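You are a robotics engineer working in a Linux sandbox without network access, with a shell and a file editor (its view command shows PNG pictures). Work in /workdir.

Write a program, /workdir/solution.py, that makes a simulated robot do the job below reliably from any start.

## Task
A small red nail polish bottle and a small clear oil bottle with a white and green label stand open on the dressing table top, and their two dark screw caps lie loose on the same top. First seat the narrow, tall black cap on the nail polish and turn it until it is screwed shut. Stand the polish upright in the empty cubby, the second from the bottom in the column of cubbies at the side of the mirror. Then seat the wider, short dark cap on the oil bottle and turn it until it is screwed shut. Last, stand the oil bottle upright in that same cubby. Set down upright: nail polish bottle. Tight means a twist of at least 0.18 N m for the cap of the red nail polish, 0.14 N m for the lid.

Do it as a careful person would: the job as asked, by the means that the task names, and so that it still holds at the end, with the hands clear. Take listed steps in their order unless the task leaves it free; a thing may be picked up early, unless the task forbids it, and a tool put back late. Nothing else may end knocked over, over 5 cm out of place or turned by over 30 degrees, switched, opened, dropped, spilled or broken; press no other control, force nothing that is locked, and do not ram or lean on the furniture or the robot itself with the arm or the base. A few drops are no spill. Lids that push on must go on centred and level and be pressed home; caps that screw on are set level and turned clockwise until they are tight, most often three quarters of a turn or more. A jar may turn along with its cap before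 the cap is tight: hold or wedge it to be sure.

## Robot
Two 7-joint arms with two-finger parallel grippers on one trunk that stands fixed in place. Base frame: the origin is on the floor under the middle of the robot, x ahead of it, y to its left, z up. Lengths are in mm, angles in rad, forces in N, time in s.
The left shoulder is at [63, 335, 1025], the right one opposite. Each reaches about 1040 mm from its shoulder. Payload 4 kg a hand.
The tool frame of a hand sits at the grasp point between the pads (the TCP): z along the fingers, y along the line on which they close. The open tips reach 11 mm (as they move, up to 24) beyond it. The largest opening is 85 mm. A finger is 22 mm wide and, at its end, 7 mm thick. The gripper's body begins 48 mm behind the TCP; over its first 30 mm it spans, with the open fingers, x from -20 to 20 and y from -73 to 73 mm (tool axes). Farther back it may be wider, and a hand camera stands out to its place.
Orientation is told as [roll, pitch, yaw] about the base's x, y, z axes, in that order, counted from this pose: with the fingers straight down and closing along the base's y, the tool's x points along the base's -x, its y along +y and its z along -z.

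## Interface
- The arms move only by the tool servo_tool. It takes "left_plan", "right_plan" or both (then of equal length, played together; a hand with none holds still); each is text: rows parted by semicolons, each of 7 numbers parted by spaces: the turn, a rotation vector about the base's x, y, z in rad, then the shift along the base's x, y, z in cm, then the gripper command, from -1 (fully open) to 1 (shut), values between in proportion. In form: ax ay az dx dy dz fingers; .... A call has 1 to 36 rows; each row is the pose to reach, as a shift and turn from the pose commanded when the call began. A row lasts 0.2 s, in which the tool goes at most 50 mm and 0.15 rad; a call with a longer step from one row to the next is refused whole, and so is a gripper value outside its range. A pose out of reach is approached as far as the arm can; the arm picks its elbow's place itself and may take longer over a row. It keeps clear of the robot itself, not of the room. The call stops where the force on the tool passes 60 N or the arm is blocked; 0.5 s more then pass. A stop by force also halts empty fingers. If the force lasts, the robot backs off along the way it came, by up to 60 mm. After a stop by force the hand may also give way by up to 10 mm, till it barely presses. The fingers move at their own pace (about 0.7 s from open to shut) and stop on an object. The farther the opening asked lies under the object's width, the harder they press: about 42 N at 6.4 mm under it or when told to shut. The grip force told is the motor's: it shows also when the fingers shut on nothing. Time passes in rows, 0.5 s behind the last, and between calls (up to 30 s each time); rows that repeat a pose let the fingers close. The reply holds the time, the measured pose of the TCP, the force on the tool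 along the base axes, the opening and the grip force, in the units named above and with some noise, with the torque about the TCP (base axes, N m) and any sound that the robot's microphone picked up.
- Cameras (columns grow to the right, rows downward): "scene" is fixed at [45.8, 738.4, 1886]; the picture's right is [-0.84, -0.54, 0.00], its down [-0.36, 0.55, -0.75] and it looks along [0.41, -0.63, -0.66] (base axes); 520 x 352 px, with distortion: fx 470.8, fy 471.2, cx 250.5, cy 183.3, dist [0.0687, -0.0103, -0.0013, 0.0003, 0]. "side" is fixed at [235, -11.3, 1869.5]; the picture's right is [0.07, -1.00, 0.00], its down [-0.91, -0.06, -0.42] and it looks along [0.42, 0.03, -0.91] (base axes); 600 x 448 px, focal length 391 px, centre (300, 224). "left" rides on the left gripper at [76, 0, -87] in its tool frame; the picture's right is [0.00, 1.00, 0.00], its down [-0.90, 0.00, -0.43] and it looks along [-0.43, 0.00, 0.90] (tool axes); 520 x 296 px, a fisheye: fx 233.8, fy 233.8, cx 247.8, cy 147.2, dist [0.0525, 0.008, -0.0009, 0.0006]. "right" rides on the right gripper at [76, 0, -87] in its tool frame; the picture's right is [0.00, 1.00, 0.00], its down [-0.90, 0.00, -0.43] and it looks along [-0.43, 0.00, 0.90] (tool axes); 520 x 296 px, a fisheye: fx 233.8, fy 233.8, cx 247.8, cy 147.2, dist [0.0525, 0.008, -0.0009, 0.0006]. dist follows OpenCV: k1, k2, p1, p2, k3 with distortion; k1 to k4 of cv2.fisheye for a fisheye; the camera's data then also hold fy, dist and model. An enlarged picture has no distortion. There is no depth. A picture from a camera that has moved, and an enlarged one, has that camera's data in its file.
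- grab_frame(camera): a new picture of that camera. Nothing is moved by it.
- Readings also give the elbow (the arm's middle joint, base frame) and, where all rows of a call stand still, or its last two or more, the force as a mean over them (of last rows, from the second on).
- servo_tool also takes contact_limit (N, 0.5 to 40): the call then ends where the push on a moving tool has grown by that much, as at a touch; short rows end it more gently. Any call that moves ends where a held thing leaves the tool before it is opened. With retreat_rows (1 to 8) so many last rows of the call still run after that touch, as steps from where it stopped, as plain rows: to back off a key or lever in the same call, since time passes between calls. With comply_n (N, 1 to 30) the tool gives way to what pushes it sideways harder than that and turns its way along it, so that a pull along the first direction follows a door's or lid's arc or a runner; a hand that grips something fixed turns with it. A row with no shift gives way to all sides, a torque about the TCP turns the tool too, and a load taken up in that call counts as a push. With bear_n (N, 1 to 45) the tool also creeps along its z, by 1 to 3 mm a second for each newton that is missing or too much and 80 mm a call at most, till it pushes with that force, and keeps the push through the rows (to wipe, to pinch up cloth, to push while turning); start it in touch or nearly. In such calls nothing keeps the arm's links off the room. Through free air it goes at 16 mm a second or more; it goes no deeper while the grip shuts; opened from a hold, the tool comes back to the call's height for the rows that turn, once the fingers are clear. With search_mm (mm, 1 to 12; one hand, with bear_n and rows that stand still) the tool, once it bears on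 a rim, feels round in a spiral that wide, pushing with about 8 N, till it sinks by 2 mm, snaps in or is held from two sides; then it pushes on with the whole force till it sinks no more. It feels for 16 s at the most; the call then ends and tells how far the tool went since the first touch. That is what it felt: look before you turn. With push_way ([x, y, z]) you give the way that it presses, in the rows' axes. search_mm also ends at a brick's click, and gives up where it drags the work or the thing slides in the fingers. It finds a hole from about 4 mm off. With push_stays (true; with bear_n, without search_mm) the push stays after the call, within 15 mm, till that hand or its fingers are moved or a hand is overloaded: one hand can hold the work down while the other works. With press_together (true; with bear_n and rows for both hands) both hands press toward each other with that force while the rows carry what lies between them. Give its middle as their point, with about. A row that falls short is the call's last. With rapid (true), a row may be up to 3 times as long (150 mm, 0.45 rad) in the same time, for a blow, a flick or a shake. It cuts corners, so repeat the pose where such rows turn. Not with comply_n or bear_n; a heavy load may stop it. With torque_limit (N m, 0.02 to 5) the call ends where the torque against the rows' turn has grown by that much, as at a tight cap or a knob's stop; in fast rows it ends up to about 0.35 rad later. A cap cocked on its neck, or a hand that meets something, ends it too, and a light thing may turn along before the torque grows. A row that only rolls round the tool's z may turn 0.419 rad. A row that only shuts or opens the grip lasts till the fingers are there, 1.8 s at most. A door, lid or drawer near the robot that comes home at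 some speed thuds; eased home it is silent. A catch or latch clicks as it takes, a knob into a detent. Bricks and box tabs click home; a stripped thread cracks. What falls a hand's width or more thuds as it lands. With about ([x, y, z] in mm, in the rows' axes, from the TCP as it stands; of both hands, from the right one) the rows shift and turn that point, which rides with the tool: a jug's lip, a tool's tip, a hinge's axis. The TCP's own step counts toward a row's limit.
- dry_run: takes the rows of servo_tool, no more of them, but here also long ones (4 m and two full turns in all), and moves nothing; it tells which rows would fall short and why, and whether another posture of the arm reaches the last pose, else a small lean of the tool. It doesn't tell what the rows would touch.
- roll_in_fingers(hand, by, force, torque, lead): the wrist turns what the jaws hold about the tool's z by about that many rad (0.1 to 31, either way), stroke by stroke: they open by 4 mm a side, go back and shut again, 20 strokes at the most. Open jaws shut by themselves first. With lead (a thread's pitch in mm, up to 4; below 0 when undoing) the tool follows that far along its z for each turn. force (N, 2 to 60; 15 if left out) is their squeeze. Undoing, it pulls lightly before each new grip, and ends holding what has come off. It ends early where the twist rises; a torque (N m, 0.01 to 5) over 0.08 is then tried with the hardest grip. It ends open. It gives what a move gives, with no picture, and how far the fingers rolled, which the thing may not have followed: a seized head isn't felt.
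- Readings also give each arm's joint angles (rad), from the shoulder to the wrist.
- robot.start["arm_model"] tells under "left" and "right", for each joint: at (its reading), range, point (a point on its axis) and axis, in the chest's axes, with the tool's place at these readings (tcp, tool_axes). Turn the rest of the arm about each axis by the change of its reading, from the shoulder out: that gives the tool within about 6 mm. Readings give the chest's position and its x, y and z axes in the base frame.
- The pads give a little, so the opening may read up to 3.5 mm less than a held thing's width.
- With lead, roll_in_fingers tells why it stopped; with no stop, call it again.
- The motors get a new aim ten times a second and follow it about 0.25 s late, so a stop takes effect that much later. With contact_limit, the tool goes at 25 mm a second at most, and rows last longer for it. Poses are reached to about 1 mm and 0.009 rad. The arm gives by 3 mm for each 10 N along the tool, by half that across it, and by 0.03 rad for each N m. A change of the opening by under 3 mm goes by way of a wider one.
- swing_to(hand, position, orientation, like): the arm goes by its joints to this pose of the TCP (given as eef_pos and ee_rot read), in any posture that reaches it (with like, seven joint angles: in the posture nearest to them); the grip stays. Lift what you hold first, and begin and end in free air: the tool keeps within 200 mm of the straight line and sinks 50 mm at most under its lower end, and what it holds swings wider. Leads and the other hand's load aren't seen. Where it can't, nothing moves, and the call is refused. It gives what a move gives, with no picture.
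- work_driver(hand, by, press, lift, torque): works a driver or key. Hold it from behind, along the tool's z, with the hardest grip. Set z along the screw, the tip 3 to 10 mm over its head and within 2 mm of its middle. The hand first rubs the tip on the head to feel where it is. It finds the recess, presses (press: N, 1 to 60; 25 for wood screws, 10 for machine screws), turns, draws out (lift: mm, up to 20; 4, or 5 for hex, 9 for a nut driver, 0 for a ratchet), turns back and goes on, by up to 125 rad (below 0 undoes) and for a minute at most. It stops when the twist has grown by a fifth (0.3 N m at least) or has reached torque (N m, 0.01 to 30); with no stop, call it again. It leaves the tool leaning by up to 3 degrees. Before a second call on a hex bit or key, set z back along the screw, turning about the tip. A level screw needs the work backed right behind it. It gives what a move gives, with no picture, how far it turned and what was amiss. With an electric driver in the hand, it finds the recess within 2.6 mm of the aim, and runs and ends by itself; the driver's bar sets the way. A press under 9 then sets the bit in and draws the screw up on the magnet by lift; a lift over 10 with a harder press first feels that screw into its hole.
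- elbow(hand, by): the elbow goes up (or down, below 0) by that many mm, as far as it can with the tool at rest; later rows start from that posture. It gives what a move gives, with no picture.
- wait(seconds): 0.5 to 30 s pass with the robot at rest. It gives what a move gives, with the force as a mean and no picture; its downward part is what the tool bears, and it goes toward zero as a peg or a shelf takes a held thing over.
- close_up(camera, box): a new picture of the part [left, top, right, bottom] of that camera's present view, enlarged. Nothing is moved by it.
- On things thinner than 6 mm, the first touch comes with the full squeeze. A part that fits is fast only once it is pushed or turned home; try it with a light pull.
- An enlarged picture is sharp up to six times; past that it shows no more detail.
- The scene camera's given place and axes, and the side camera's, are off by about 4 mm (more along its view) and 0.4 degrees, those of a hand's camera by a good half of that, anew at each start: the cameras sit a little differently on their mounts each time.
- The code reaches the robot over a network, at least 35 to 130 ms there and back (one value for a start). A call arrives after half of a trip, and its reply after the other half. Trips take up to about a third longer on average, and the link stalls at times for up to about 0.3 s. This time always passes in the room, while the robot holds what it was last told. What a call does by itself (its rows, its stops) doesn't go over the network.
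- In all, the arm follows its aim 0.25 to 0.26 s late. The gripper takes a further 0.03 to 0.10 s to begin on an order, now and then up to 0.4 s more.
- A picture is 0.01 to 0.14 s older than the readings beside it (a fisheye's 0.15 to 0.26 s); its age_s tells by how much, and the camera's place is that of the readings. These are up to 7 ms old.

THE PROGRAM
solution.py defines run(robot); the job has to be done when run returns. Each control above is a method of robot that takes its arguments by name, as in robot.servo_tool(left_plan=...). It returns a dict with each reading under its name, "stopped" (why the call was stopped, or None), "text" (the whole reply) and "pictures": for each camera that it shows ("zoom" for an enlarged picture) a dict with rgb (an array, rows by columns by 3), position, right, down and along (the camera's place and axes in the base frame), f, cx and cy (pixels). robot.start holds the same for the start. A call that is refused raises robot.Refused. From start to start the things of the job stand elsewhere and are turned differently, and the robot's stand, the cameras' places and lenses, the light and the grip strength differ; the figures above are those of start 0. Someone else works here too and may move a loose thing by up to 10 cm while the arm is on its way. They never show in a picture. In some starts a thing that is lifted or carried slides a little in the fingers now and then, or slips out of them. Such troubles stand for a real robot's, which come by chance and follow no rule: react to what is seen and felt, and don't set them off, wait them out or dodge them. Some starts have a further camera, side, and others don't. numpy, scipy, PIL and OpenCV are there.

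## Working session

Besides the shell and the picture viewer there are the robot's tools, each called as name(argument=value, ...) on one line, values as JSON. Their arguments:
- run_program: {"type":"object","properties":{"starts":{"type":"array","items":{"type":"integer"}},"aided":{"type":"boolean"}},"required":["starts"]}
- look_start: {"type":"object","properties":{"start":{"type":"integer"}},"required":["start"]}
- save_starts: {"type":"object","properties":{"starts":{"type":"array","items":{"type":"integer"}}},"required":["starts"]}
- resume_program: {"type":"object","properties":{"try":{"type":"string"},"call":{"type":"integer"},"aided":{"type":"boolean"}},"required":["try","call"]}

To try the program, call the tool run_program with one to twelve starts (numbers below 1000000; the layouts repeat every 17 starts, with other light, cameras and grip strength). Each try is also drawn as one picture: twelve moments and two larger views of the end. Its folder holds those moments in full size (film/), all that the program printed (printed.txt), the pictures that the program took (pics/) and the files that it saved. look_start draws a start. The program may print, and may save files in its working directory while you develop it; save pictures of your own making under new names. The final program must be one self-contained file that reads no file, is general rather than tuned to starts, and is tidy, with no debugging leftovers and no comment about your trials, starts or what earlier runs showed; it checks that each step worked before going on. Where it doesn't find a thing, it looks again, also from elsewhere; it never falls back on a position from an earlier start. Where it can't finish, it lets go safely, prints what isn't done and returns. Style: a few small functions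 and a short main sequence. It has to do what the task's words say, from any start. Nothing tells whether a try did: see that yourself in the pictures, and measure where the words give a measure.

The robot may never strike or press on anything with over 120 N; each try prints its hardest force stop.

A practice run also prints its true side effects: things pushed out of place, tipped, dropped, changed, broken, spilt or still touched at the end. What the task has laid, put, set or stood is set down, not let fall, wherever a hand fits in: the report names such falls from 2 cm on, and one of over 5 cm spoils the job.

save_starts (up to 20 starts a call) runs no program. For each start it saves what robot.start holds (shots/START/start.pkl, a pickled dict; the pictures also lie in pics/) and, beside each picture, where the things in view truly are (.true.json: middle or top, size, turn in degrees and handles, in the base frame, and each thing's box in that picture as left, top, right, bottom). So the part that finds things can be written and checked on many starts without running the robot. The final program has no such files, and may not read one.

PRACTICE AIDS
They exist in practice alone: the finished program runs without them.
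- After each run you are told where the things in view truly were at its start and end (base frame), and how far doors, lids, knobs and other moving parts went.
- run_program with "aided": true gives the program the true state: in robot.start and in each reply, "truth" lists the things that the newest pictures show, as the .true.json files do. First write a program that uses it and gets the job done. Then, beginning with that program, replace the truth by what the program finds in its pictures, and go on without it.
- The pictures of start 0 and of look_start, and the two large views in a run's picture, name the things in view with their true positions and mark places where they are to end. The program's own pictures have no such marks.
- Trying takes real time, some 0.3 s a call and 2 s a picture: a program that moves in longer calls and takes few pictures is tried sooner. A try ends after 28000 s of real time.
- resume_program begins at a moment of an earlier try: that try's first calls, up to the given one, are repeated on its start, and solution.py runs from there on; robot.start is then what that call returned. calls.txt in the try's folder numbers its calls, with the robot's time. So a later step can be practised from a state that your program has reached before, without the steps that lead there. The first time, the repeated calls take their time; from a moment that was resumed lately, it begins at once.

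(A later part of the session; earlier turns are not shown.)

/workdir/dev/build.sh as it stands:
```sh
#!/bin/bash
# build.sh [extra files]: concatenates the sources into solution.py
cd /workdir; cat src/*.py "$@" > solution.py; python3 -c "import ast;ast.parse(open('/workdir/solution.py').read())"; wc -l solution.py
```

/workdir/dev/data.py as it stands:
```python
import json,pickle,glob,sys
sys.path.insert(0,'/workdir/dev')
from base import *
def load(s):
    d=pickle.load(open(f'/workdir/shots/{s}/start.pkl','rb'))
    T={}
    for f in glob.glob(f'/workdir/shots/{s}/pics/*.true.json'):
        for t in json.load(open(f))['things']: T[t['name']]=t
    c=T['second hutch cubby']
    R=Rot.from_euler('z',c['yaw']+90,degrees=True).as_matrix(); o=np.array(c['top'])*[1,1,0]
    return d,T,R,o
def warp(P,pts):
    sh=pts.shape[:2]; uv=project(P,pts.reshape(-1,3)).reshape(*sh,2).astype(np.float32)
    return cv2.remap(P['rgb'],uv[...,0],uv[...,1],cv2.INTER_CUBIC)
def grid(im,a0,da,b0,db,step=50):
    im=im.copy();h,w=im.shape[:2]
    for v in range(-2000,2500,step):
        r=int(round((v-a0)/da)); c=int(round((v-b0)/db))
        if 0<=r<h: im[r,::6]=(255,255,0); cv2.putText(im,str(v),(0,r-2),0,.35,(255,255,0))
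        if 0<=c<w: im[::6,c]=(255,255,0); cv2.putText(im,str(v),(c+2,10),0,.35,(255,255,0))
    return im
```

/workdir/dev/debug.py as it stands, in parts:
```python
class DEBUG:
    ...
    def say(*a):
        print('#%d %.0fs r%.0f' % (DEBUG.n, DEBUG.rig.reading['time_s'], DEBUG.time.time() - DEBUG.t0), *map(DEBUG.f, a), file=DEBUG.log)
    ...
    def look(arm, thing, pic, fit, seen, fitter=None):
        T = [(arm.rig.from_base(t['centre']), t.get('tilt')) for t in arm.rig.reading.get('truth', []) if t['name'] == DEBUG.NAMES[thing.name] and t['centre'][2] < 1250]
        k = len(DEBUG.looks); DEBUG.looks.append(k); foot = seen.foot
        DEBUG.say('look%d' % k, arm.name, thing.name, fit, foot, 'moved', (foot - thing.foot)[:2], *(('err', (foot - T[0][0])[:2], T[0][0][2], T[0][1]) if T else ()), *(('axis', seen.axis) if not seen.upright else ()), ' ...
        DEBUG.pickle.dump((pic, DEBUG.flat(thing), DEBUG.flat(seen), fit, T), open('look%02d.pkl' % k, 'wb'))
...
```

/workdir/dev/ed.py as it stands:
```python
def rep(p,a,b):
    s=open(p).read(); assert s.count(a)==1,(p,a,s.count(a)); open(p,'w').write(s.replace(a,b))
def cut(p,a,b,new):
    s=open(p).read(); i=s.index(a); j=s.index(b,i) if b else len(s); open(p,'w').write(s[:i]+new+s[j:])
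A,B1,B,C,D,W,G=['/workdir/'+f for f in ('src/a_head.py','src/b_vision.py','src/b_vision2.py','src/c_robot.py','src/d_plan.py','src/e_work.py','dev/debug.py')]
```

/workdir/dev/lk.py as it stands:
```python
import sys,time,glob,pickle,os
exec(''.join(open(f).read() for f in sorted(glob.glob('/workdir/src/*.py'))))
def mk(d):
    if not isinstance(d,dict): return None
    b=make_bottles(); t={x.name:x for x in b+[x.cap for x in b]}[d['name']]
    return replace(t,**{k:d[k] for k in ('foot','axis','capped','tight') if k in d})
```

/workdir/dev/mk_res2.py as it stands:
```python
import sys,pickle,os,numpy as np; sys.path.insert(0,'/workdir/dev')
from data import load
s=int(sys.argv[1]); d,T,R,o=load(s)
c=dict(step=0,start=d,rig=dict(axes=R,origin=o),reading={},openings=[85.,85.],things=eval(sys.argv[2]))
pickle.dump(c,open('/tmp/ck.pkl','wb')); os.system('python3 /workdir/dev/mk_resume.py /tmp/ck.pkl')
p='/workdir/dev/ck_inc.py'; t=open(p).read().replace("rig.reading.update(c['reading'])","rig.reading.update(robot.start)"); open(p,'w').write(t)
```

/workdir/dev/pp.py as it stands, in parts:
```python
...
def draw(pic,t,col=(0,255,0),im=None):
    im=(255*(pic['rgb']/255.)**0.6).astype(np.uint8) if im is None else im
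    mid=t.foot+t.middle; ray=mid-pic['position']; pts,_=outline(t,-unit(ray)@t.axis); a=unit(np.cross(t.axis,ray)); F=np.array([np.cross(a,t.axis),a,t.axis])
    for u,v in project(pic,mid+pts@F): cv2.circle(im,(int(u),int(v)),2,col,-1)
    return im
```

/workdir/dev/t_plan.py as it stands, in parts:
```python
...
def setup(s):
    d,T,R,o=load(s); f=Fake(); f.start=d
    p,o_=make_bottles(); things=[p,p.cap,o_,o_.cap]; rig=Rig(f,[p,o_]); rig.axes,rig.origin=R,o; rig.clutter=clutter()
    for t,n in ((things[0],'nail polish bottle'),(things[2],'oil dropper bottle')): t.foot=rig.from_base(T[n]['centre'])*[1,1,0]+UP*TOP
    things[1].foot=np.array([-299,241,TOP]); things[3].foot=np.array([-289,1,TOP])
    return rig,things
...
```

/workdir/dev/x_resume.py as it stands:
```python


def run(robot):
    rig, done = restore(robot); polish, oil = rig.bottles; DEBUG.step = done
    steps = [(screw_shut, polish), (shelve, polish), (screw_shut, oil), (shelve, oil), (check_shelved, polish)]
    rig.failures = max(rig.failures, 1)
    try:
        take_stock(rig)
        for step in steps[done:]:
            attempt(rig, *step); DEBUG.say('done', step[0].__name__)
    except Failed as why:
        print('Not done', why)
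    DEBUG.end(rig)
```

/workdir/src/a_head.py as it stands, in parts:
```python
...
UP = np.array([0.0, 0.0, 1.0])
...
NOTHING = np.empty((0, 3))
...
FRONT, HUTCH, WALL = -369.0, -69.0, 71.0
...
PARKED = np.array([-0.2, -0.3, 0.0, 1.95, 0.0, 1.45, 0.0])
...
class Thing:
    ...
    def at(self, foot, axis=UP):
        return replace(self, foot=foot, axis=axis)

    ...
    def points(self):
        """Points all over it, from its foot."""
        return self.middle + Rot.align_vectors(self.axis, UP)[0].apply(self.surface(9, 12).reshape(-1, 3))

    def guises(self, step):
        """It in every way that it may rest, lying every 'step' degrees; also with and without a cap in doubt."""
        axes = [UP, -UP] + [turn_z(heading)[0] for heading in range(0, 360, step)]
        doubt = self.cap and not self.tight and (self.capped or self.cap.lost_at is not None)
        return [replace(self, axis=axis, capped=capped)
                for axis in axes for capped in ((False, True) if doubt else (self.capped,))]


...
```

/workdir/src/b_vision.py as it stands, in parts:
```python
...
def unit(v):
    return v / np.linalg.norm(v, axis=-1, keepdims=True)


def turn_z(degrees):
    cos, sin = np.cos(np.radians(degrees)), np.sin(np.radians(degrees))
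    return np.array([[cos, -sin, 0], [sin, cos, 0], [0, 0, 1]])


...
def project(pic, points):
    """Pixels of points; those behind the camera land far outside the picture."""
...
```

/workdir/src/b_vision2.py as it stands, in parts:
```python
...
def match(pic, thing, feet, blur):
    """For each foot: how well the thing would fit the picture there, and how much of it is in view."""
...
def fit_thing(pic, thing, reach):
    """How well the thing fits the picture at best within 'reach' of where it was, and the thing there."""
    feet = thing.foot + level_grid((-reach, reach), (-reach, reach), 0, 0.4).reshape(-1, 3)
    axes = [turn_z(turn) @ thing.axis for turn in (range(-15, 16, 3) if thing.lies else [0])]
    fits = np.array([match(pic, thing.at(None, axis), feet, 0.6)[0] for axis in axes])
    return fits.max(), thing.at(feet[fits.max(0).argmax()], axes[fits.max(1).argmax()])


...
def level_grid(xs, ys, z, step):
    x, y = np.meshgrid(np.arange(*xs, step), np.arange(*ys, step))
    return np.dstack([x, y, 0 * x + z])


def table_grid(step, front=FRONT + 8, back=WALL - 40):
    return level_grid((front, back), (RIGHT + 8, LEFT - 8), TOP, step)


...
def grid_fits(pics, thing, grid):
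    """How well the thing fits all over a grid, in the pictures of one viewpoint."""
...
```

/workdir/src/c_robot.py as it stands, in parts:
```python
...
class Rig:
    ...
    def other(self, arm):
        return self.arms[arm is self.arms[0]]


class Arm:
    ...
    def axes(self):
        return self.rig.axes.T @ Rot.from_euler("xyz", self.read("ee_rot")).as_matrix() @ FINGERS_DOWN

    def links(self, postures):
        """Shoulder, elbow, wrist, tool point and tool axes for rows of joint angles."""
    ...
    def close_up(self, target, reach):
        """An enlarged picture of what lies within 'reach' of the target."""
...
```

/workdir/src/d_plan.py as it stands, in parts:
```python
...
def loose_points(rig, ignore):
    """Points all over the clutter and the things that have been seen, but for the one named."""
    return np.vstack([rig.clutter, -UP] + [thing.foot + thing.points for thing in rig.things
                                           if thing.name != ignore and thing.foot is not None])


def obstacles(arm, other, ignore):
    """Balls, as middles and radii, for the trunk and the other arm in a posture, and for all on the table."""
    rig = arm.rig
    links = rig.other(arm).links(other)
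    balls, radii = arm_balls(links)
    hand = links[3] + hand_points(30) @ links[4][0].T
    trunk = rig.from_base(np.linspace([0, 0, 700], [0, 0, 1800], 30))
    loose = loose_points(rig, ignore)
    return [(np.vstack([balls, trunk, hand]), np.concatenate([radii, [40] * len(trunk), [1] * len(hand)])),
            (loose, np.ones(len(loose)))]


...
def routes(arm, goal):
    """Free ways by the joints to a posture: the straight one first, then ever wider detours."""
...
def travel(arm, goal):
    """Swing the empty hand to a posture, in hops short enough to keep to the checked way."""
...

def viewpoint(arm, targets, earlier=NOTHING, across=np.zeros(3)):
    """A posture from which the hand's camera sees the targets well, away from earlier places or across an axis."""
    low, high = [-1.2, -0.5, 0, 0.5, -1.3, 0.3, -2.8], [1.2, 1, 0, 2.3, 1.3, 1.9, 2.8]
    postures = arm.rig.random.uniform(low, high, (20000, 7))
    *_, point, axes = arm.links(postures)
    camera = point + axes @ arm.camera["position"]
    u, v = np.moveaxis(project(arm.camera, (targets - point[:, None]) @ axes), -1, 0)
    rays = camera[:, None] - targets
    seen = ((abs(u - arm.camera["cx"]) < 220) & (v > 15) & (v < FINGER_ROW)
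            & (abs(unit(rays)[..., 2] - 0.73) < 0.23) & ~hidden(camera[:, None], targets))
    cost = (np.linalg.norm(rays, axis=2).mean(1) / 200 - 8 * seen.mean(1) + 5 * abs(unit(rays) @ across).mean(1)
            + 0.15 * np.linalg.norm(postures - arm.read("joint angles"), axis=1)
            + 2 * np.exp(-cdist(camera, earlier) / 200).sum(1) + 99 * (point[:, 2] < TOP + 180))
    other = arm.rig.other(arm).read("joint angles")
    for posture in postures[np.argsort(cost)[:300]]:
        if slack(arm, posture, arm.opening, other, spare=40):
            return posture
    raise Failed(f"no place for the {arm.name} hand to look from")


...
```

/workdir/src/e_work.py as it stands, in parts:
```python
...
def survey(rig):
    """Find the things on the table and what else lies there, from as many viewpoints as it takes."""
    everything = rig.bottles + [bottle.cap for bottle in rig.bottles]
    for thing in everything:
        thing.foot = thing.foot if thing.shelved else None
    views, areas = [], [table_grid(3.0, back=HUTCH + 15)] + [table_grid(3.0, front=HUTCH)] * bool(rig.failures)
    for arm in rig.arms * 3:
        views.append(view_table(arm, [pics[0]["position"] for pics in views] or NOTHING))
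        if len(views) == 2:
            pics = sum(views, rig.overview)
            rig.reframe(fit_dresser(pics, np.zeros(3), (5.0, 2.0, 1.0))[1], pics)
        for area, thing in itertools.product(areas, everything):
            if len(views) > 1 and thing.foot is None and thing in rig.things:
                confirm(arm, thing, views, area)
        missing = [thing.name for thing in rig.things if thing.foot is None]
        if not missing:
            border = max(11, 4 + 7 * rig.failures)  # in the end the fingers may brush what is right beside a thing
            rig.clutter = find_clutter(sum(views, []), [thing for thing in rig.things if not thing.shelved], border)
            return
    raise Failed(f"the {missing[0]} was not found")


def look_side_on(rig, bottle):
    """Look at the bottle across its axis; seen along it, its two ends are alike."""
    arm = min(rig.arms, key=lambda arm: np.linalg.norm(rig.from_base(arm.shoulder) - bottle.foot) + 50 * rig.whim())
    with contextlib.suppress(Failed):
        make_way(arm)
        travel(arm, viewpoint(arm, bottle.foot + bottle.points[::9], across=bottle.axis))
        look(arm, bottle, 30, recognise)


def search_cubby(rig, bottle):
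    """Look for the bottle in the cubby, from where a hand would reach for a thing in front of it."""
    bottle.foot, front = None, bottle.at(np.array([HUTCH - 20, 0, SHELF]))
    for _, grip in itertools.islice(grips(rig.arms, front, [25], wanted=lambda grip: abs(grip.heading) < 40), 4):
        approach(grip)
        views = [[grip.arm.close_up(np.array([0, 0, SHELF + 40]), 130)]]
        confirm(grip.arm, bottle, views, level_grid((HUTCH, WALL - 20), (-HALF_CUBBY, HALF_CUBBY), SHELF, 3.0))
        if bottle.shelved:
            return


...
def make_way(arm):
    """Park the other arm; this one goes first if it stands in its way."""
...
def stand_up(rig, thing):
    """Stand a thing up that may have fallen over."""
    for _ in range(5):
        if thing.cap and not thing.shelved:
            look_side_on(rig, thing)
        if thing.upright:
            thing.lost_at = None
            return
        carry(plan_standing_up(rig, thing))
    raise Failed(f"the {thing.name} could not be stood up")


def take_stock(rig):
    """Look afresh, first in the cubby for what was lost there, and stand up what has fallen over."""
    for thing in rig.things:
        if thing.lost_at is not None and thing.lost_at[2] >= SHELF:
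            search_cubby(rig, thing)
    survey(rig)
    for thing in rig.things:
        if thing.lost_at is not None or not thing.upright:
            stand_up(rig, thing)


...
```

```bash
cd /workdir; cut -c1-230 runs/039_start1050/log.txt; echo; head -22 runs/038_start1050/log.txt | cut -c1-200; grep -c . runs/039_start1050/calls.txt; sed -n 114,126p runs/039_start1050/calls.txt; grep -n -i 'sound\|thud' runs/039_start1050/full.txt | cut -c1-100
```

```text
#16 342s r205 likely nail polish [-322.0, 136.0, 750.0] 0.719
#18 369s r225 look0 right nail polish 0.796 [-322.5, 139.2, 750.0] moved [-0.5, 3.2] axis [0.16, -0.99, 0.0]  REC
#18 369s r226 likely oil bottle [-163.0, 379.0, 750.0] 0.180
#20 374s r232 look1 right oil bottle 0.233 [-156.8, 378.0, 750.0] moved [6.2, -1.0]  REC
#20 374s r232 likely oil bottle [-160.0, 544.0, 750.0] 0.176
#22 378s r238 look2 right oil bottle 0.200 [-157.5, 538.6, 750.0] moved [2.5, -5.4] axis [-0.36, -0.93, 0.0]  REC
#22 378s r238 likely oil bottle [-58.0, -62.0, 750.0] 0.169
#24 382s r244 look3 right oil bottle 0.142 [-58.6, -75.4, 750.0] moved [-0.6, -13.4]  REC
#24 382s r245 likely tall cap [-301.0, 244.0, 750.0] 0.735
#26 387s r250 look4 right tall cap 0.853 [-298.2, 241.2, 750.0] moved [2.8, -2.8]  REC
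#26 387s r252 likely short cap [-289.0, 4.0, 750.0] 0.670
#28 392s r258 look5 right short cap 0.725 [-288.8, 1.9, 750.0] moved [0.2, -2.1]  REC
#28 392s r258 likely oil bottle [-18.0, 307.0, 750.0] 0.212
#30 396s r264 look6 right oil bottle 0.372 [-35.4, 288.0, 750.0] moved [-17.4, -19.0] axis [0.95, 0.31, 0.0]  REC
#30 396s r264 likely oil bottle [-18.0, 307.0, 750.0] 0.212
#32 400s r270 look7 right oil bottle 0.305 [-34.1, 289.1, 750.0] moved [-16.1, -17.9] axis [0.95, 0.31, 0.0]  REC
#32 400s r270 likely oil bottle [-63.0, 289.0, 750.0] 0.163
#34 404s r275 look8 right oil bottle 0.308 [-67.1, 271.6, 750.0] moved [-4.1, -17.4] axis [-0.16, -0.99, 0.0]  REC
#41 418s r330 likely oil bottle [-70.0, 274.0, 750.0] 0.274
#43 450s r351 look9 left oil bottle 0.262 [-66.4, 281.6, 750.0] moved [3.6, 7.6] axis [-0.26, -0.97, 0.0]  REC
#43 450s r351 likely oil bottle [-151.0, 406.0, 750.0] 0.261
#45 453s r356 look10 left oil bottle 0.205 [-164.6, 408.5, 750.0] moved [-13.6, 2.5] axis [0.05, 1.0, 0.0]  REC
#45 453s r356 likely oil bottle [-337.0, 112.0, 750.0] 0.235
#47 457s r361 look11 left oil bottle 0.178 [-343.5, 117.0, 750.0] moved [-6.5, 5.0] axis [-0.81, -0.59, 0.0]  REC
#47 457s r376 likely oil bottle [-69.0, 274.0, 750.0] 0.277
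#49 476s r390 look12 left oil bottle 0.256 [-68.0, 281.8, 750.0] moved [1.0, 7.8] axis [-0.26, -0.97, 0.0]  REC
#49 476s r390 likely oil bottle [-42.0, 349.0, 750.0] 0.236
#51 480s r396 look13 left oil bottle 0.228 [-27.4, 346.8, 750.0] moved [14.6, -2.2] axis [-0.74, -0.67, 0.0]  REC
#51 480s r396 likely oil bottle [-39.0, 289.0, 750.0] 0.212
#53 483s r402 look14 left oil bottle 0.220 [-51.0, 292.3, 750.0] moved [-12.0, 3.3] axis [-0.87, -0.5, 0.0]  REC
#60 496s r469 likely oil bottle [-70.0, 274.0, 750.0] 0.292
#62 527s r487 look15 right oil bottle 0.360 [-71.5, 279.4, 750.0] moved [-1.5, 5.4] axis [-0.16, -0.99, 0.0]  REC
#67 540s r500 look16 left nail polish 0.785 [-319.7, 137.5, 750.0] moved [2.8, -1.7]  REC
#70 546s r508 look17 left oil bottle 0.232 [-66.3, 289.7, 750.0] moved [5.2, 10.3] axis [-0.21, -0.98, 0.0]  REC
#70 546s r508 end

#14 128s r113 likely nail polish [-217.0, 133.0, 750.0] 0.619
#16 156s r130 look0 right nail polish 0.597 [-217.9, 116.0, 750.0] moved [-0.9, -17.0] axis [-0.1, -0.99, 0.0]  REC
#16 156s r131 likely oil bottle [-307.0, -62.0, 750.0] 0.570
#18 162s r138 look1 right oil bottle 0.654 [-306.0, -65.6, 750.0] moved [1.0, -3.6]  REC
#18 162s r139 likely tall cap [-298.0, 241.0, 750.0] 0.740
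#20 167s r145 look2 right tall cap 0.827 [-297.8, 238.3, 750.0] moved [0.2, -2.7]  REC
#20 167s r147 likely short cap [-289.0, 4.0, 750.0] 0.653
#22 172s r152 look3 right short cap 0.693 [-287.3, -0.7, 750.0] moved [1.7, -4.7]  REC
#27 186s r164 look4 left nail polish 0.682 [-220.7, 136.8, 750.0] moved [-2.8, 20.8] axis [0.05, 1.0, 0.0]  REC
#27 186s r408 carry nail polish <left [-221.  137.] h87 d65 b-1> <left [-249.   72.] h120 d65 b-1>
#35 230s r431 look5 left nail polish 0.770 [-219.5, 136.4, 750.0] moved [1.2, -0.4] axis [0.1, 0.99, 0.0]  
#38 234s r434 look6 left nail polish 0.872 [-219.1, 136.8, 750.0] moved [0.4, 0.4] axis [0.1, 0.99, 0.0]  
#42 242s r440    off left [-1.59, 0.15, -2.17]
#44 250s r447 touch False 6.631 24.8
#45 253s r450 touch True 0.131 24.8
#50 258s r457 look7 left nail polish 0.689 [-247.7, 69.2, 750.0] moved [1.3, -2.8] axis [-0.5, 0.87, 0.0]  REC
#59 284s r479 look8 right nail polish 0.747 [-248.6, 69.8, 750.0] moved [-0.9, 0.6] axis [-0.59, 0.81, 0.0]  REC
#59 284s r479 carry nail polish <left [-249.   70.] h126 d130 b1> <left [-249.   72.] h90 d40 b1>
#65 302s r491 look9 left nail polish 0.694 [-248.2, 70.6, 750.0] moved [0.4, 0.8] axis [-0.5, 0.87, 0.0]  
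#68 305s r495 look10 left nail polish 0.660 [-249.0, 72.6, 750.0] moved [-0.8, 2.0] axis [-0.5, 0.87, 0.0]  
#69 309s r497    off left [-0.68, -0.95, -1.68]
#74 322s r510 touch False 7.578 24.3
189
114 300.2 s swing_to
115 301.3 s wait
116 301.4 s close_up
117 302.8 s servo_tool
118 304.2 s servo_tool
119 306.1 s servo_tool
120 308.7 s swing_to
121 310.8 s swing_to
122 313.6 s swing_to
123 316.5 s swing_to
124 319.3 s swing_to
125 321.3 s swing_to
126 326.8 s swing_to
4:    time_s: 310.8 | left_eef_pos: [613.3, 111.5, 938.5] | left_ee_rot: [0.002, 0.002, -2.623] | le
```

View /workdir/runs/039_start1050/film.png

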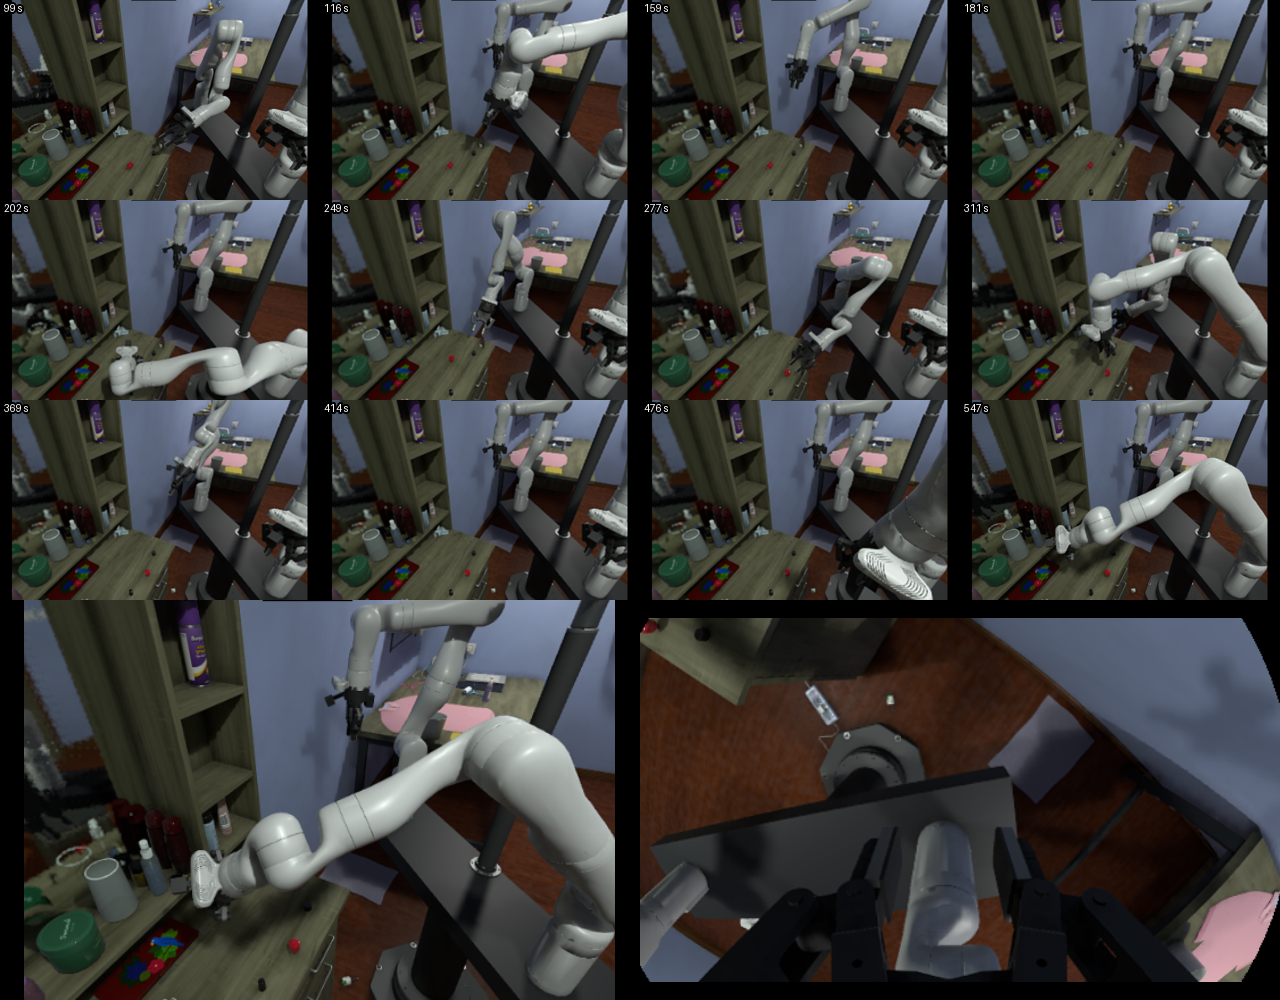

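```bash
cd /workdir && python3 - <<'EOF'
import sys; sys.path.insert(0,'dev')
from ed import *
rep(W,'''    for thing in everything:
        thing.foot = thing.foot if thing.shelved else None
    views, areas''','''    views, areas''')
rep(W,'''(5.0, 2.0, 1.0))[1], pics)
''','''(5.0, 2.0, 1.0))[1], pics)
            for thing in everything:  # only now that both arms are clear of them
                thing.foot = thing.foot if thing.shelved else None
''')
rep(D,'''    loose = loose_points(rig, ignore)
''','''    loose = loose_points(rig, ignore)
    if any(thing.foot is None for thing in rig.things):  # it may stand anywhere
        loose = np.vstack([loose, *table_grid(25, back=HUTCH) + UP * max(thing.height for thing in rig.things)])
''')
EOF
cd dev; cat > /tmp/t.py <<'EOF'
import sys; sys.path.insert(0,'/workdir/dev')
from pp import *
from lk import mk
import pickle
ims=[]
for d,k in (('039',0),('039',16),('038',0),('038',4),('038',8)):
    pic,old,seen,fit,T=pickle.load(open(f'/workdir/runs/{d}_start1050/look{k:02d}.pkl','rb')); t=mk(seen)
    feet=t.foot+level_grid((-24,24),(-24,24),0,1.5).reshape(-1,3); out=[]
    for ax in (UP,-UP,t.axis,-t.axis):
        g=t.at(None,ax); out.append(round(float(fit_thing(pic,g.at(feet[match(pic,g,feet,1.0)[0].argmax()],ax),3)[0]),2))
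    ray=unit(pic['position']-t.foot-t.middle); print(d,k,'up,down,seen,-seen',out,'elev %.0f'%np.degrees(np.arcsin(ray[2])),'along %.2f'%(ray@t.axis))
    ims.append(cv2.resize(draw(pic,t),(300,300))[...,::-1])
cv2.imwrite('/tmp/m.png',np.hstack(ims))
EOF
OMP_NUM_THREADS=1 python3 /tmp/t.py
```

```text
039 0 up,down,seen,-seen [0.73, 0.87, 0.87, 0.63] elev 46 along 0.70
039 16 up,down,seen,-seen [0.79, 0.8, 0.79, 0.8] elev 71 along 0.94
038 0 up,down,seen,-seen [0.6, 0.49, 0.66, 0.67] elev 46 along 0.68
038 4 up,down,seen,-seen [0.5, 0.55, 0.76, 0.57] elev 64 along -0.04
038 8 up,down,seen,-seen [0.46, 0.58, 0.82, 0.65] elev 65 along 0.00
```

View /tmp/m.png

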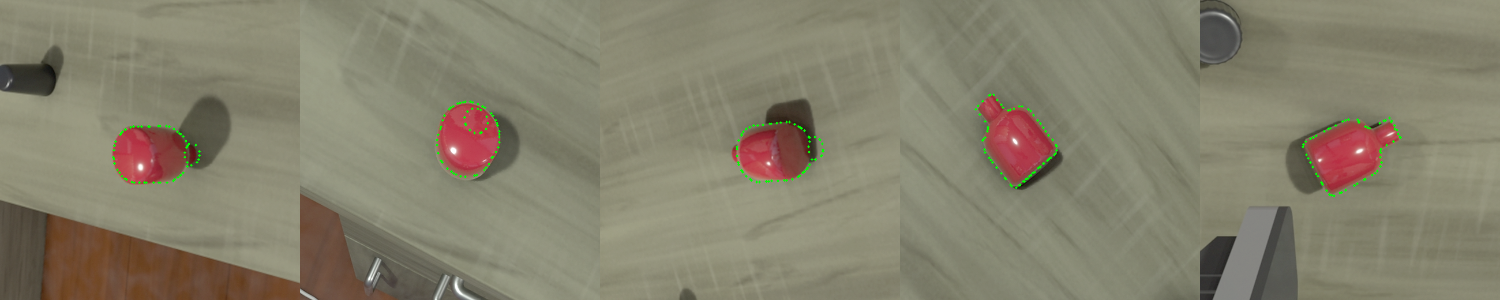

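```bash
cd /workdir && python3 - <<'EOF'
import sys; sys.path.insert(0,'dev')
from ed import *
cut(W,'def look_side_on','def search_cubby','''def look_side_on(rig, bottle):
    """Look at the bottle across its axis till two looks agree; seen along it, its two ends are alike."""
    for arm in rig.arms * 2:
        axis = bottle.axis
        with contextlib.suppress(Failed):
            make_way(arm)
            travel(arm, viewpoint(arm, bottle.foot + bottle.points[::9], across=np.array([axis, UP])))
            look(arm, bottle, 30, recognise)
            if axis @ bottle.axis > 0.8:
                return


''')
rep(D,'across=np.zeros(3)):','across=NOTHING):')
rep(D,'or across an axis."""','or across some axes."""')
rep(D,'''- 8 * seen.mean(1) + 5 * abs(unit(rays) @ across).mean(1)
''','''- 8 * seen.mean(1) + 6 * abs(unit(rays) @ across.T).mean(1).sum(1)
''')
EOF
python3 dev/mk_res2.py 1050 "[dict(name='nail polish',foot=np.array([-320.,138,750]),lost_at=np.array([-320.,138,790])),dict(name='oil bottle',foot=np.array([-306.,-64,750])),dict(name='tall cap',foot=np.array([-298.,241,750])),dict(name='short cap',foot=np.array([-289.,1,750]))]" && dev/build.sh dev/debug.py dev/ck_inc.py dev/x_resume.py
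cat > /tmp/t.py <<'EOF'
import sys; sys.path.insert(0,'/workdir/dev')
from t_plan import *
R=np.random.default_rng(1)
for s in (0,2,5,7,10,13):
    rig,things=setup(s); b=things[0]; out=[]
    for arm in rig.arms:
        rig.reading[f'{rig.other(arm).name}_joint angles']=PARKED; rig.reading[f'{arm.name}_joint angles']=PARKED
        for ax in (UP,turn_z(R.uniform(0,360))[0]):
            b.axis=ax; t0=time.time(); q=viewpoint(arm,b.foot+b.points[::9],across=np.array([ax,UP])); *_,p,a=arm.links(q); ray=p[0]+a[0]@arm.camera['position']-b.foot-b.middle
            out.append('%s el%.0f al%.2f d%.0f'%(arm.name[0],np.degrees(np.arcsin(unit(ray)[2])),unit(ray)@ax,np.linalg.norm(ray)))
    print(s,out,round(time.time()-t0,1))
    rig,things=setup(s); rig.clutter=NOTHING
    for t in things: t.foot=None
    arm=rig.arms[0]; t0=time.time(); ok=len(next(routes(rig.arms[1],PARKED))); rig.reading['right_joint angles']=PARKED
    q=viewpoint(arm,table_grid(140,back=HUTCH)[:4].reshape(-1,3)); print('   start routes',ok,len(next(routes(arm,q))),round(time.time()-t0,1))
EOF
OMP_NUM_THREADS=1 python3 /tmp/t.py
```

```text
1429 solution.py
0 ['l el32 al0.54 d394', 'l el38 al-0.04 d347', 'r el33 al0.55 d377', 'r el32 al-0.13 d385'] 0.1
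   start routes 2 2 0.2
2 ['l el33 al0.54 d352', 'l el35 al0.02 d410', 'r el33 al0.54 d438', 'r el33 al-0.08 d538'] 0.1
   start routes 2 2 0.2
5 ['l el32 al0.53 d481', 'l el34 al0.03 d374', 'r el35 al0.57 d270', 'r el47 al-0.00 d288'] 0.1
   start routes 2 2 0.2
7 ['l el33 al0.55 d430', 'l el41 al0.01 d358', 'r el33 al0.55 d403', 'r el33 al0.37 d525'] 0.2
   start routes 2 2 0.2
10 ['l el34 al0.56 d363', 'l el34 al0.03 d415', 'r el33 al0.54 d475', 'r el32 al-0.07 d415'] 0.1
   start routes 2 2 0.2
13 ['l el33 al0.55 d335', 'l el35 al0.07 d375', 'r el35 al0.57 d388', 'r el38 al-0.03 d404'] 0.1
   start routes 2 2 0.2
```

resume_program(try="036_start1050", call=119)

```text
start 1050: the program ran to its end; ended at 926 s after 322 calls; force stops 0; side effects: none; picture: runs/040_start1050/film.png
truly, at the start (base frame, mm): nail polish bottle middle [670.0, 25.0, 769.0], turned 114.0 degrees; second hutch cubby top [734.0, -212.0, 1078.0], turned -135.0 degrees; oil dropper bottle middle [471.0, -41.0, 790.0], turned 20.0 degrees; hair spray can middle [707.0, -269.0, 1377.0], turned -135.0 degrees; lid middle [707.0, -269.0, 1444.0], turned -135.0 degrees
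truly, at the end (base frame, mm): nail polish bottle middle [748.0, -169.0, 1097.0], turned -85.0 degrees; second hutch cubby top [734.0, -212.0, 1078.0], turned -135.0 degrees; oil dropper bottle middle [691.0, -217.0, 1118.0], turned 66.0 degrees; cap of the red nail polish middle [748.0, -169.0, 1123.0], turned -24.0 degrees; lid middle [691.0, -217.0, 1153.0], turned 19.0 degrees; lotion cap middle [754.0, -134.0, 1024.0], turned -95.0 degrees; shampoo cap middle [824.0, -94.0, 1048.0], turned -75.0 degrees; body lotion bottle middle [754.0, -134.0, 965.0], turned -95.0 degrees; hand cream tube middle [709.0, -214.0, 977.0], turned -115.0 degrees; conditioner cap middle [861.0, -130.0, 1048.0], turned -75.0 degrees; shampoo bottle middle [824.0, -94.0, 975.0], turned -75.0 degrees; water spray pump middle [880.0, -43.0, 1045.0], slid to -0.0 (shut 0.0, open 5.0); perfume cap middle [817.0, -47.0, 928.0], turned -135.0 degrees; miniature perfume bottle middle [817.0, -47.0, 916.0], turned -135.0 degrees; conditioner bottle middle [861.0, -130.0, 975.0], turned -75.0 degrees; tube cap middle [709.0, -214.0, 913.0], turned -115.0 degrees
truly, parts that move: upper dressing table drawer slides from 0 (shut) to 265 (open) mm: 0 at the start, 0 to 0 on the way, 0 at the end; lower dressing table drawer slides from 0 (shut) to 265 (open) mm: 0 at the start, 0 to 0 on the way, 0 at the end; white roller drum turns from 0 (shut) to 360 (open) degrees: -1.6 at the start, -1.6 to -1.6 on the way, -1.6 at the end; hair pin case lid turns from 0 (shut) to 115 (open) degrees: -0 at the start, -0 to -0 on the way, -0 at the end; wide dressing table drawer slides from 0 (shut) to 265 (open) mm: 0 at the start, 0 to 0 on the way, 0 at the end; water spray pump slides from 0 (shut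) to 5 (open) mm: -0 at the start, -0 to -0 on the way, -0 at the end
The tall cap is tight at 0.26 N m.
The short cap is tight at 0.21 N m.
```

```bash
cd /workdir && grep -v 'touch\|twist\|likely' runs/040_start1050/log.txt | cut -c1-190 | head -48
```

```text
#6 323s r13    refused: swing_to was refused: it found no way there; nothing moved right [0.37, 0.76, -0.0, 1.07, 0.0, 1.31, -0.89] [0.25, -0.58, 0.03, 2.37, -0.39, 1.13, 0.3] [0.03, -0.95, 
#14 341s r33 look0 left nail polish 0.639 [-315.0, 144.2, 750.0] moved [5.0, 6.2] axis [-0.5, -0.87, 0.0]  REC
#22 360s r49 look1 right nail polish 0.860 [-320.1, 132.8, 750.0] moved [-5.1, -11.4] axis [0.0, 0.0, -1.0]  REC
#30 376s r66 look2 left nail polish 0.697 [-309.9, 125.1, 750.0] moved [10.2, -7.7] axis [-0.78, 0.63, 0.0]  REC
#36 390s r82 look3 right nail polish 0.552 [-312.7, 149.2, 750.0] moved [-2.8, 24.1] axis [-0.45, -0.89, 0.0]  REC
#36 390s r83 carry nail polish <left [-313.  149.] h-117 d130 b1> <left [-319.  142.] h-45 d40 b1>
#43 406s r99 look4 left nail polish 0.661 [-315.1, 144.8, 750.0] moved [-2.4, -4.4] axis [-0.5, -0.87, 0.0]  
#46 409s r104 look5 left nail polish 0.640 [-313.5, 146.0, 750.0] moved [1.6, 1.2] axis [-0.26, -0.97, 0.0]  
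#47 412s r108    off left [-1.74, 1.37, 0.02]
#58 436s r149 look6 left nail polish 0.732 [-328.9, 144.4, 750.0] moved [-9.9, 2.4]  REC
#62 445s r160 look7 left nail polish 0.575 [-338.9, 152.2, 750.0] moved [-10.0, 7.8] axis [-0.67, 0.74, 0.0]  REC
#68 459s r175 look8 right nail polish 0.681 [-329.0, 138.9, 750.0] moved [9.9, -13.3] axis [0.63, -0.78, 0.0]  REC
#74 475s r195 look9 left nail polish 0.771 [-328.4, 139.1, 750.0] moved [0.6, 0.2] axis [0.59, -0.81, 0.0]  REC
#74 475s r196 carry nail polish <left [-328.  139.] h-54 d130 b1> <left [-319.  142.] h-60 d40 b1>
#79 486s r205 look10 left nail polish 0.762 [-324.8, 139.5, 750.0] moved [3.6, 0.4] axis [0.63, -0.78, 0.0]  
#80 488s r206    off left [2.34, -0.42, -0.1]
#83 490s r211 look11 left nail polish 0.728 [-324.0, 139.1, 750.0] moved [0.8, -0.4] axis [0.67, -0.74, 0.0]  
#95 515s r243 look12 left nail polish 0.791 [-313.2, 137.7, 750.0] moved [5.8, -4.3]  REC
#101 527s r256 look13 left nail polish 0.816 [-313.8, 140.9, 750.0] moved [-0.6, 3.2]  REC
#101 527s r256 plan <right [-314.  141.] h30 d10 b-1> <left [-314.  141.] h30 d90 b1> <left [-298.  241.] h30 d90 b1>
#111 549s r276 look14 right nail polish 0.806 [-311.8, 139.7, 750.0] moved [2.0, -1.2]  
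#112 551s r277    off right [-2.26, 0.88, 0.66]
#115 553s r280 look15 right nail polish 0.869 [-311.8, 139.3, 750.0] moved [0.0, -0.4]  
#122 564s r296 look16 left nail polish 0.623 [-314.98, 137.76, 750.0] moved [-3.6, -0.8]  
#125 569s r304 look17 left nail polish 0.643 [-313.78, 138.56, 750.0] moved [1.2, 0.8]  
#125 569s r304 offset [-0.07, -1.02]
#125 569s r304 in holder [-16.37, -0.53, 13.66]
#129 575s r315 look18 left tall cap 0.733 [-299.2, 242.6, 750.0] moved [-1.2, 1.6]  
#132 580s r322 look19 left tall cap 0.668 [-298.4, 241.8, 750.0] moved [0.8, -0.8]  
#132 580s r322 offset [0.77, -0.21]
#135 583s r327 look20 left tall cap 0.771 [-299.2, 242.2, 750.0] moved [0.0, 0.4]  
#137 587s r332 in hand [0.29, 1.1, -37.5]
#138 588s r334    off left [-2.17, 0.88, -1.8]
#143 605s r361 seat 2.500 [-0.06, -0.12, -5.14] -0.041 stopped in row 3 (left hand): it sank and bears again, or is held from two sides; the commanded pose is now the measured one
#178 657s r441 done screw_shut
#178 657s r442 carry nail polish <right [-314.  138.] h60 d25 b-1> <right [-17.  45.] h30 d25 b-1>
#184 668s r451 look21 right nail polish 0.758 [-310.37, 137.16, 750.0] moved [3.6, -0.4] capped 
#185 669s r452    off right [-2.16, 1.35, -0.09]
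#188 671s r455 look22 right nail polish 0.705 [-310.77, 136.76, 750.0] moved [-0.4, -0.4] capped 
#189 674s r457    off right [2.72, -1.86, 0.67]
#193 681s r466    off right [-1.85, 2.51, 0.27]
#195 683s r470    off right [1.07, 1.13, 1.97]
#203 699s r493 look23 right nail polish 0.770 [-17.6, 41.0, 1078.0] moved [-0.6, -4.0] capped REC
#203 699s r493 done shelve
#203 699s r494 plan <right [-306.  -64.] h0 d10 b-1> <left [-306.  -64.] h0 d90 b1> <left [-289.    1.] h30 d90 b1>
#208 708s r505 look24 right oil bottle 0.748 [-305.6, -66.4, 750.0] moved [0.4, -2.4]  
#209 710s r506    off right [1.82, -1.69, -0.53]
#212 711s r510 look25 right oil bottle 0.715 [-305.2, -66.4, 750.0] moved [0.4, 0.0]  
```

```bash
cd /workdir/dev; cat > /tmp/t.py <<'EOF'
import sys; sys.path.insert(0,'/workdir/dev')
from lk import mk
from pp import *
import pickle
ims=[]
for d,k in [('040',k) for k in (0,1,2,3,6,7,8,9,12,13)]:
    pic,old,seen,fit,T=pickle.load(open(f'/workdir/runs/{d}_start1050/look{k:02d}.pkl','rb')); t=mk(seen)
    feet=t.foot+level_grid((-24,24),(-24,24),0,1.5).reshape(-1,3); out=[]
    for ax in (UP,-UP,t.axis,-t.axis):
        g=t.at(None,ax); out.append(round(float(fit_thing(pic,g.at(feet[match(pic,g,feet,1.0)[0].argmax()],ax),3)[0]),2))
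    ray=unit(pic['position']-t.foot-t.middle); print(d,k,'up,down,seen,-seen',out,'elev %.0f'%np.degrees(np.arcsin(ray[2])),'along %.2f'%(ray@t.axis),'d %.0f'%np.linalg.norm(pic['position']-t.foot))
    u,v=project(pic,t.foot+t.middle); h=int(pic['f']*36/np.linalg.norm(t.foot-pic['position']))
    ims.append(cv2.resize(cv2.getRectSubPix(draw(pic,t),(2*h,2*h),(float(u),float(v))),(260,260))[...,::-1])
cv2.imwrite('/tmp/m.png',np.vstack([np.hstack(ims[:5]),np.hstack(ims[5:])]))
EOF
OMP_NUM_THREADS=1 python3 /tmp/t.py
```

```text
040 0 up,down,seen,-seen [0.64, 0.79, 0.7, 0.61] elev 33 along 0.84 d 379
040 1 up,down,seen,-seen [0.71, 0.86, 0.86, 0.71] elev 70 along -0.94 d 301
040 2 up,down,seen,-seen [0.66, 0.76, 0.76, 0.71] elev 33 along 0.84 d 431
040 3 up,down,seen,-seen [0.55, 0.69, 0.63, 0.53] elev 33 along 0.83 d 505
040 6 up,down,seen,-seen [0.73, 0.74, 0.73, 0.74] elev 67 along 0.92 d 261
040 7 up,down,seen,-seen [0.4, 0.34, 0.64, 0.64] elev 35 along 0.73 d 385
040 8 up,down,seen,-seen [0.34, 0.3, 0.76, 0.43] elev 40 along 0.09 d 361
040 9 up,down,seen,-seen [0.43, 0.36, 0.85, 0.54] elev 39 along 0.04 d 404
040 12 up,down,seen,-seen [0.79, 0.62, 0.79, 0.62] elev 64 along 0.90 d 273
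040 13 up,down,seen,-seen [0.82, 0.3, 0.82, 0.3] elev 34 along 0.55 d 337
```

View /tmp/m.png

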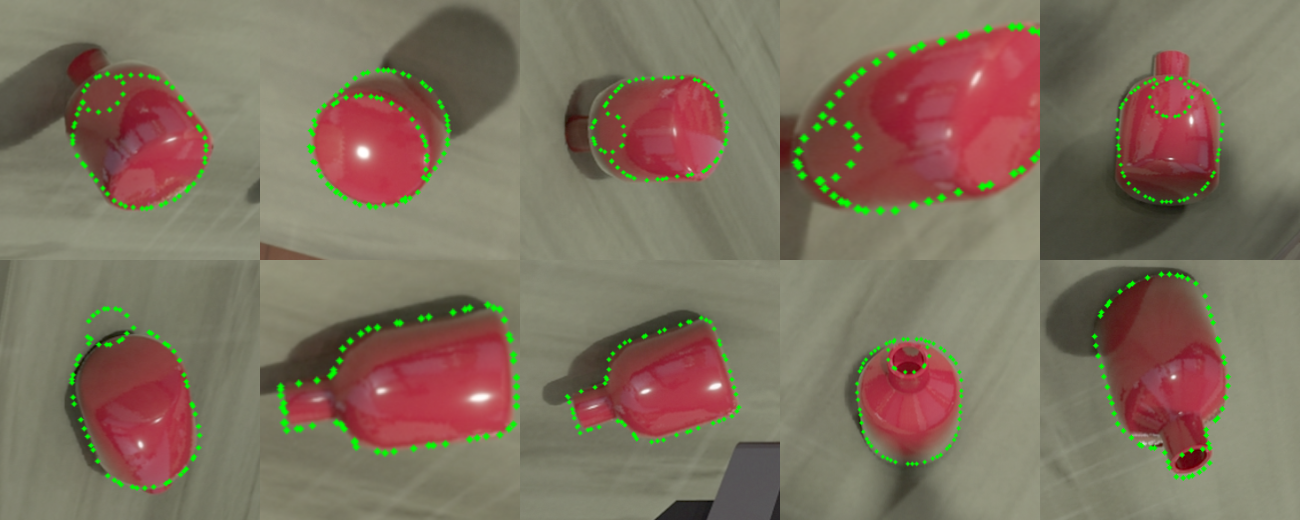

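```bash
cd /workdir/dev; cat > /tmp/t.py <<'EOF'
import sys; sys.path.insert(0,'/workdir/dev')
from lk import mk
from pp import *
import pickle
def nm(g): return int(np.degrees(np.arctan2(g.axis[1],g.axis[0]))) if g.lies else 'up' if g.upright else 'down'
for truth,d,ks in (('down','040',(0,1,2,3)),(-52,'040',(6,7,8,9)),('up','040',(12,13)),(87,'038',(0,4)),('down','039',(0,16))):
    L=[pickle.load(open(f'/workdir/runs/{d}_start1050/look{k:02d}.pkl','rb')) for k in ks]; t=mk(L[0][2])
    grid=t.foot+level_grid((-30,30),(-30,30),0,3.0); G=t.guises(15); t0=time.time()
    F=np.array([[grid_fits([l[0]],g,grid) for g in G] for l in L])
    for n in (2,3):
      for c in itertools.combinations(range(len(L)),n):
        s=F[list(c)].mean(0).max((1,2)); o=np.argsort(-s); b=G[o[0]]
        r=next(i for i in o if G[i].axis@b.axis<0.7)
        print(truth,[ks[i] for i in c],nm(b),round(float(s[o[0]]),2),'| next',nm(G[r]),round(float(s[r]),2))
    print('  t',round(time.time()-t0))
EOF
OMP_NUM_THREADS=1 python3 /tmp/t.py
```

```text
down [0, 1] down 0.87 | next up 0.58
down [0, 2] down 0.75 | next up 0.46
down [0, 3] down 0.7 | next -119 0.66
down [1, 2] down 0.8 | next up 0.61
down [1, 3] down 0.75 | next up 0.47
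down [2, 3] down 0.65 | next -29 0.42
down [0, 1, 2] down 0.81 | next up 0.53
down [0, 1, 3] down 0.77 | next -119 0.46
down [0, 2, 3] down 0.69 | next -119 0.45
down [1, 2, 3] down 0.74 | next up 0.46
  t 4
-52 [6, 7] -45 0.69 | next 135 0.65
-52 [6, 8] -45 0.71 | next up 0.54
-52 [6, 9] -59 0.68 | next up 0.62
-52 [7, 8] -45 0.72 | next 135 0.54
-52 [7, 9] -59 0.73 | next 135 0.64
-52 [8, 9] -59 0.82 | next 135 0.49
-52 [6, 7, 8] -45 0.71 | next 135 0.56
-52 [6, 7, 9] -45 0.68 | next 135 0.63
-52 [6, 8, 9] -59 0.71 | next up 0.53
-52 [7, 8, 9] -59 0.75 | next 135 0.56
  t 4
up [12, 13] up 0.83 | next 90 0.53
  t 2
87 [0, 4] 90 0.72 | next up 0.61
  t 2
down [0, 16] down 0.8 | next up 0.66
  t 2
```

```bash
cd /workdir && python3 - <<'EOF'
import sys; sys.path.insert(0,'dev')
from ed import *
cut(W,'def look_side_on','def search_cubby','''def look_all_round(rig, bottle):
    """Tell how the bottle rests from three sides together; from just one, other ways of resting may fit too."""
    guises = [guise for guise in bottle.guises(15) if guise.capped == bottle.capped]
    grid, points = bottle.foot + level_grid((-30, 31), (-30, 31), 0, 3.0), bottle.foot + bottle.points
    fits, earlier = 0, NOTHING
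    for arm in rig.arms + rig.arms[:1]:
        make_way(arm)
        travel(arm, viewpoint(arm, points[::9], earlier, across=np.array([bottle.axis, UP])))
        pic = arm.close_up(points.mean(0), bottle.height / 2 + 45)
        fits = fits + np.array([grid_fits([pic], guise, grid) for guise in guises])
        guise, row, column = np.unravel_index(fits.argmax(), fits.shape)
        bottle.foot, bottle.axis, earlier = grid[row, column], guises[guise].axis, np.vstack([earlier, pic["position"]])
        DEBUG.say('round', bottle.name, bottle.foot, bottle.axis, np.sort(fits.max((1, 2)))[::-1][:5], unit(pic['position'] - bottle.foot))


''')
rep(W,'look_side_on(rig, thing)','look_all_round(rig, thing)')
rep(W,'''        if len(views) == 2:
''','''        if len(views) == 1:
            continue
        if len(views) == 2:
''')
rep(W,'if len(views) > 1 and thing.foot is None and','if thing.foot is None and')
rep(W,'if thing.lost_at is not None or not thing.upright:','if thing.lost_at is not None or not thing.upright or rig.failures > 1:')
rep(D,'earlier=NOTHING, across=NOTHING','earlier, across=NOTHING')
rep(D,'places or across some','places and across some')
EOF
sed -n '/^def survey/,/^def search_cubby/p' src/e_work.py; dev/build.sh dev/debug.py dev/ck_inc.py dev/x_resume.py
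```

```text
def survey(rig):
    """Find the things on the table and what else lies there, from as many viewpoints as it takes."""
    everything = rig.bottles + [bottle.cap for bottle in rig.bottles]
    views, areas = [], [table_grid(3.0, back=HUTCH + 15)] + [table_grid(3.0, front=HUTCH)] * bool(rig.failures)
    for arm in rig.arms * 3:
        views.append(view_table(arm, [pics[0]["position"] for pics in views] or NOTHING))
        if len(views) == 1:
            continue
        if len(views) == 2:
            pics = sum(views, rig.overview)
            rig.reframe(fit_dresser(pics, np.zeros(3), (5.0, 2.0, 1.0))[1], pics)
            for thing in everything:  # only now that both arms are clear of them
                thing.foot = thing.foot if thing.shelved else None
        for area, thing in itertools.product(areas, everything):
            if thing.foot is None and thing in rig.things:
                confirm(arm, thing, views, area)
        missing = [thing.name for thing in rig.things if thing.foot is None]
        if not missing:
            border = max(11, 4 + 7 * rig.failures)  # in the end the fingers may brush what is right beside a thing
            rig.clutter = find_clutter(sum(views, []), [thing for thing in rig.things if not thing.shelved], border)
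            return
    raise Failed(f"the {missing[0]} was not found")


def look_all_round(rig, bottle):
    """Tell how the bottle rests from three sides together; from just one, other ways of resting may fit too."""
    guises = [guise for guise in bottle.guises(15) if guise.capped == bottle.capped]
    grid, points = bottle.foot + level_grid((-30, 31), (-30, 31), 0, 3.0), bottle.foot + bottle.points
    fits, earlier = 0, NOTHING
    for arm in rig.arms + rig.arms[:1]:
        make_way(arm)
        travel(arm, viewpoint(arm, points[::9], earlier, across=np.array([bottle.axis, UP])))
        pic = arm.close_up(points.mean(0), bottle.height / 2 + 45)
        fits = fits + np.array([grid_fits([pic], guise, grid) for guise in guises])
        guise, row, column = np.unravel_index(fits.argmax(), fits.shape)
        bottle.foot, bottle.axis, earlier = grid[row, column], guises[guise].axis, np.vstack([earlier, pic["position"]])
        DEBUG.say('round', bottle.name, bottle.foot, bottle.axis, np.sort(fits.max((1, 2)))[::-1][:5], unit(pic['position'] - bottle.foot))


def search_cubby(rig, bottle):
1434 solution.py
```

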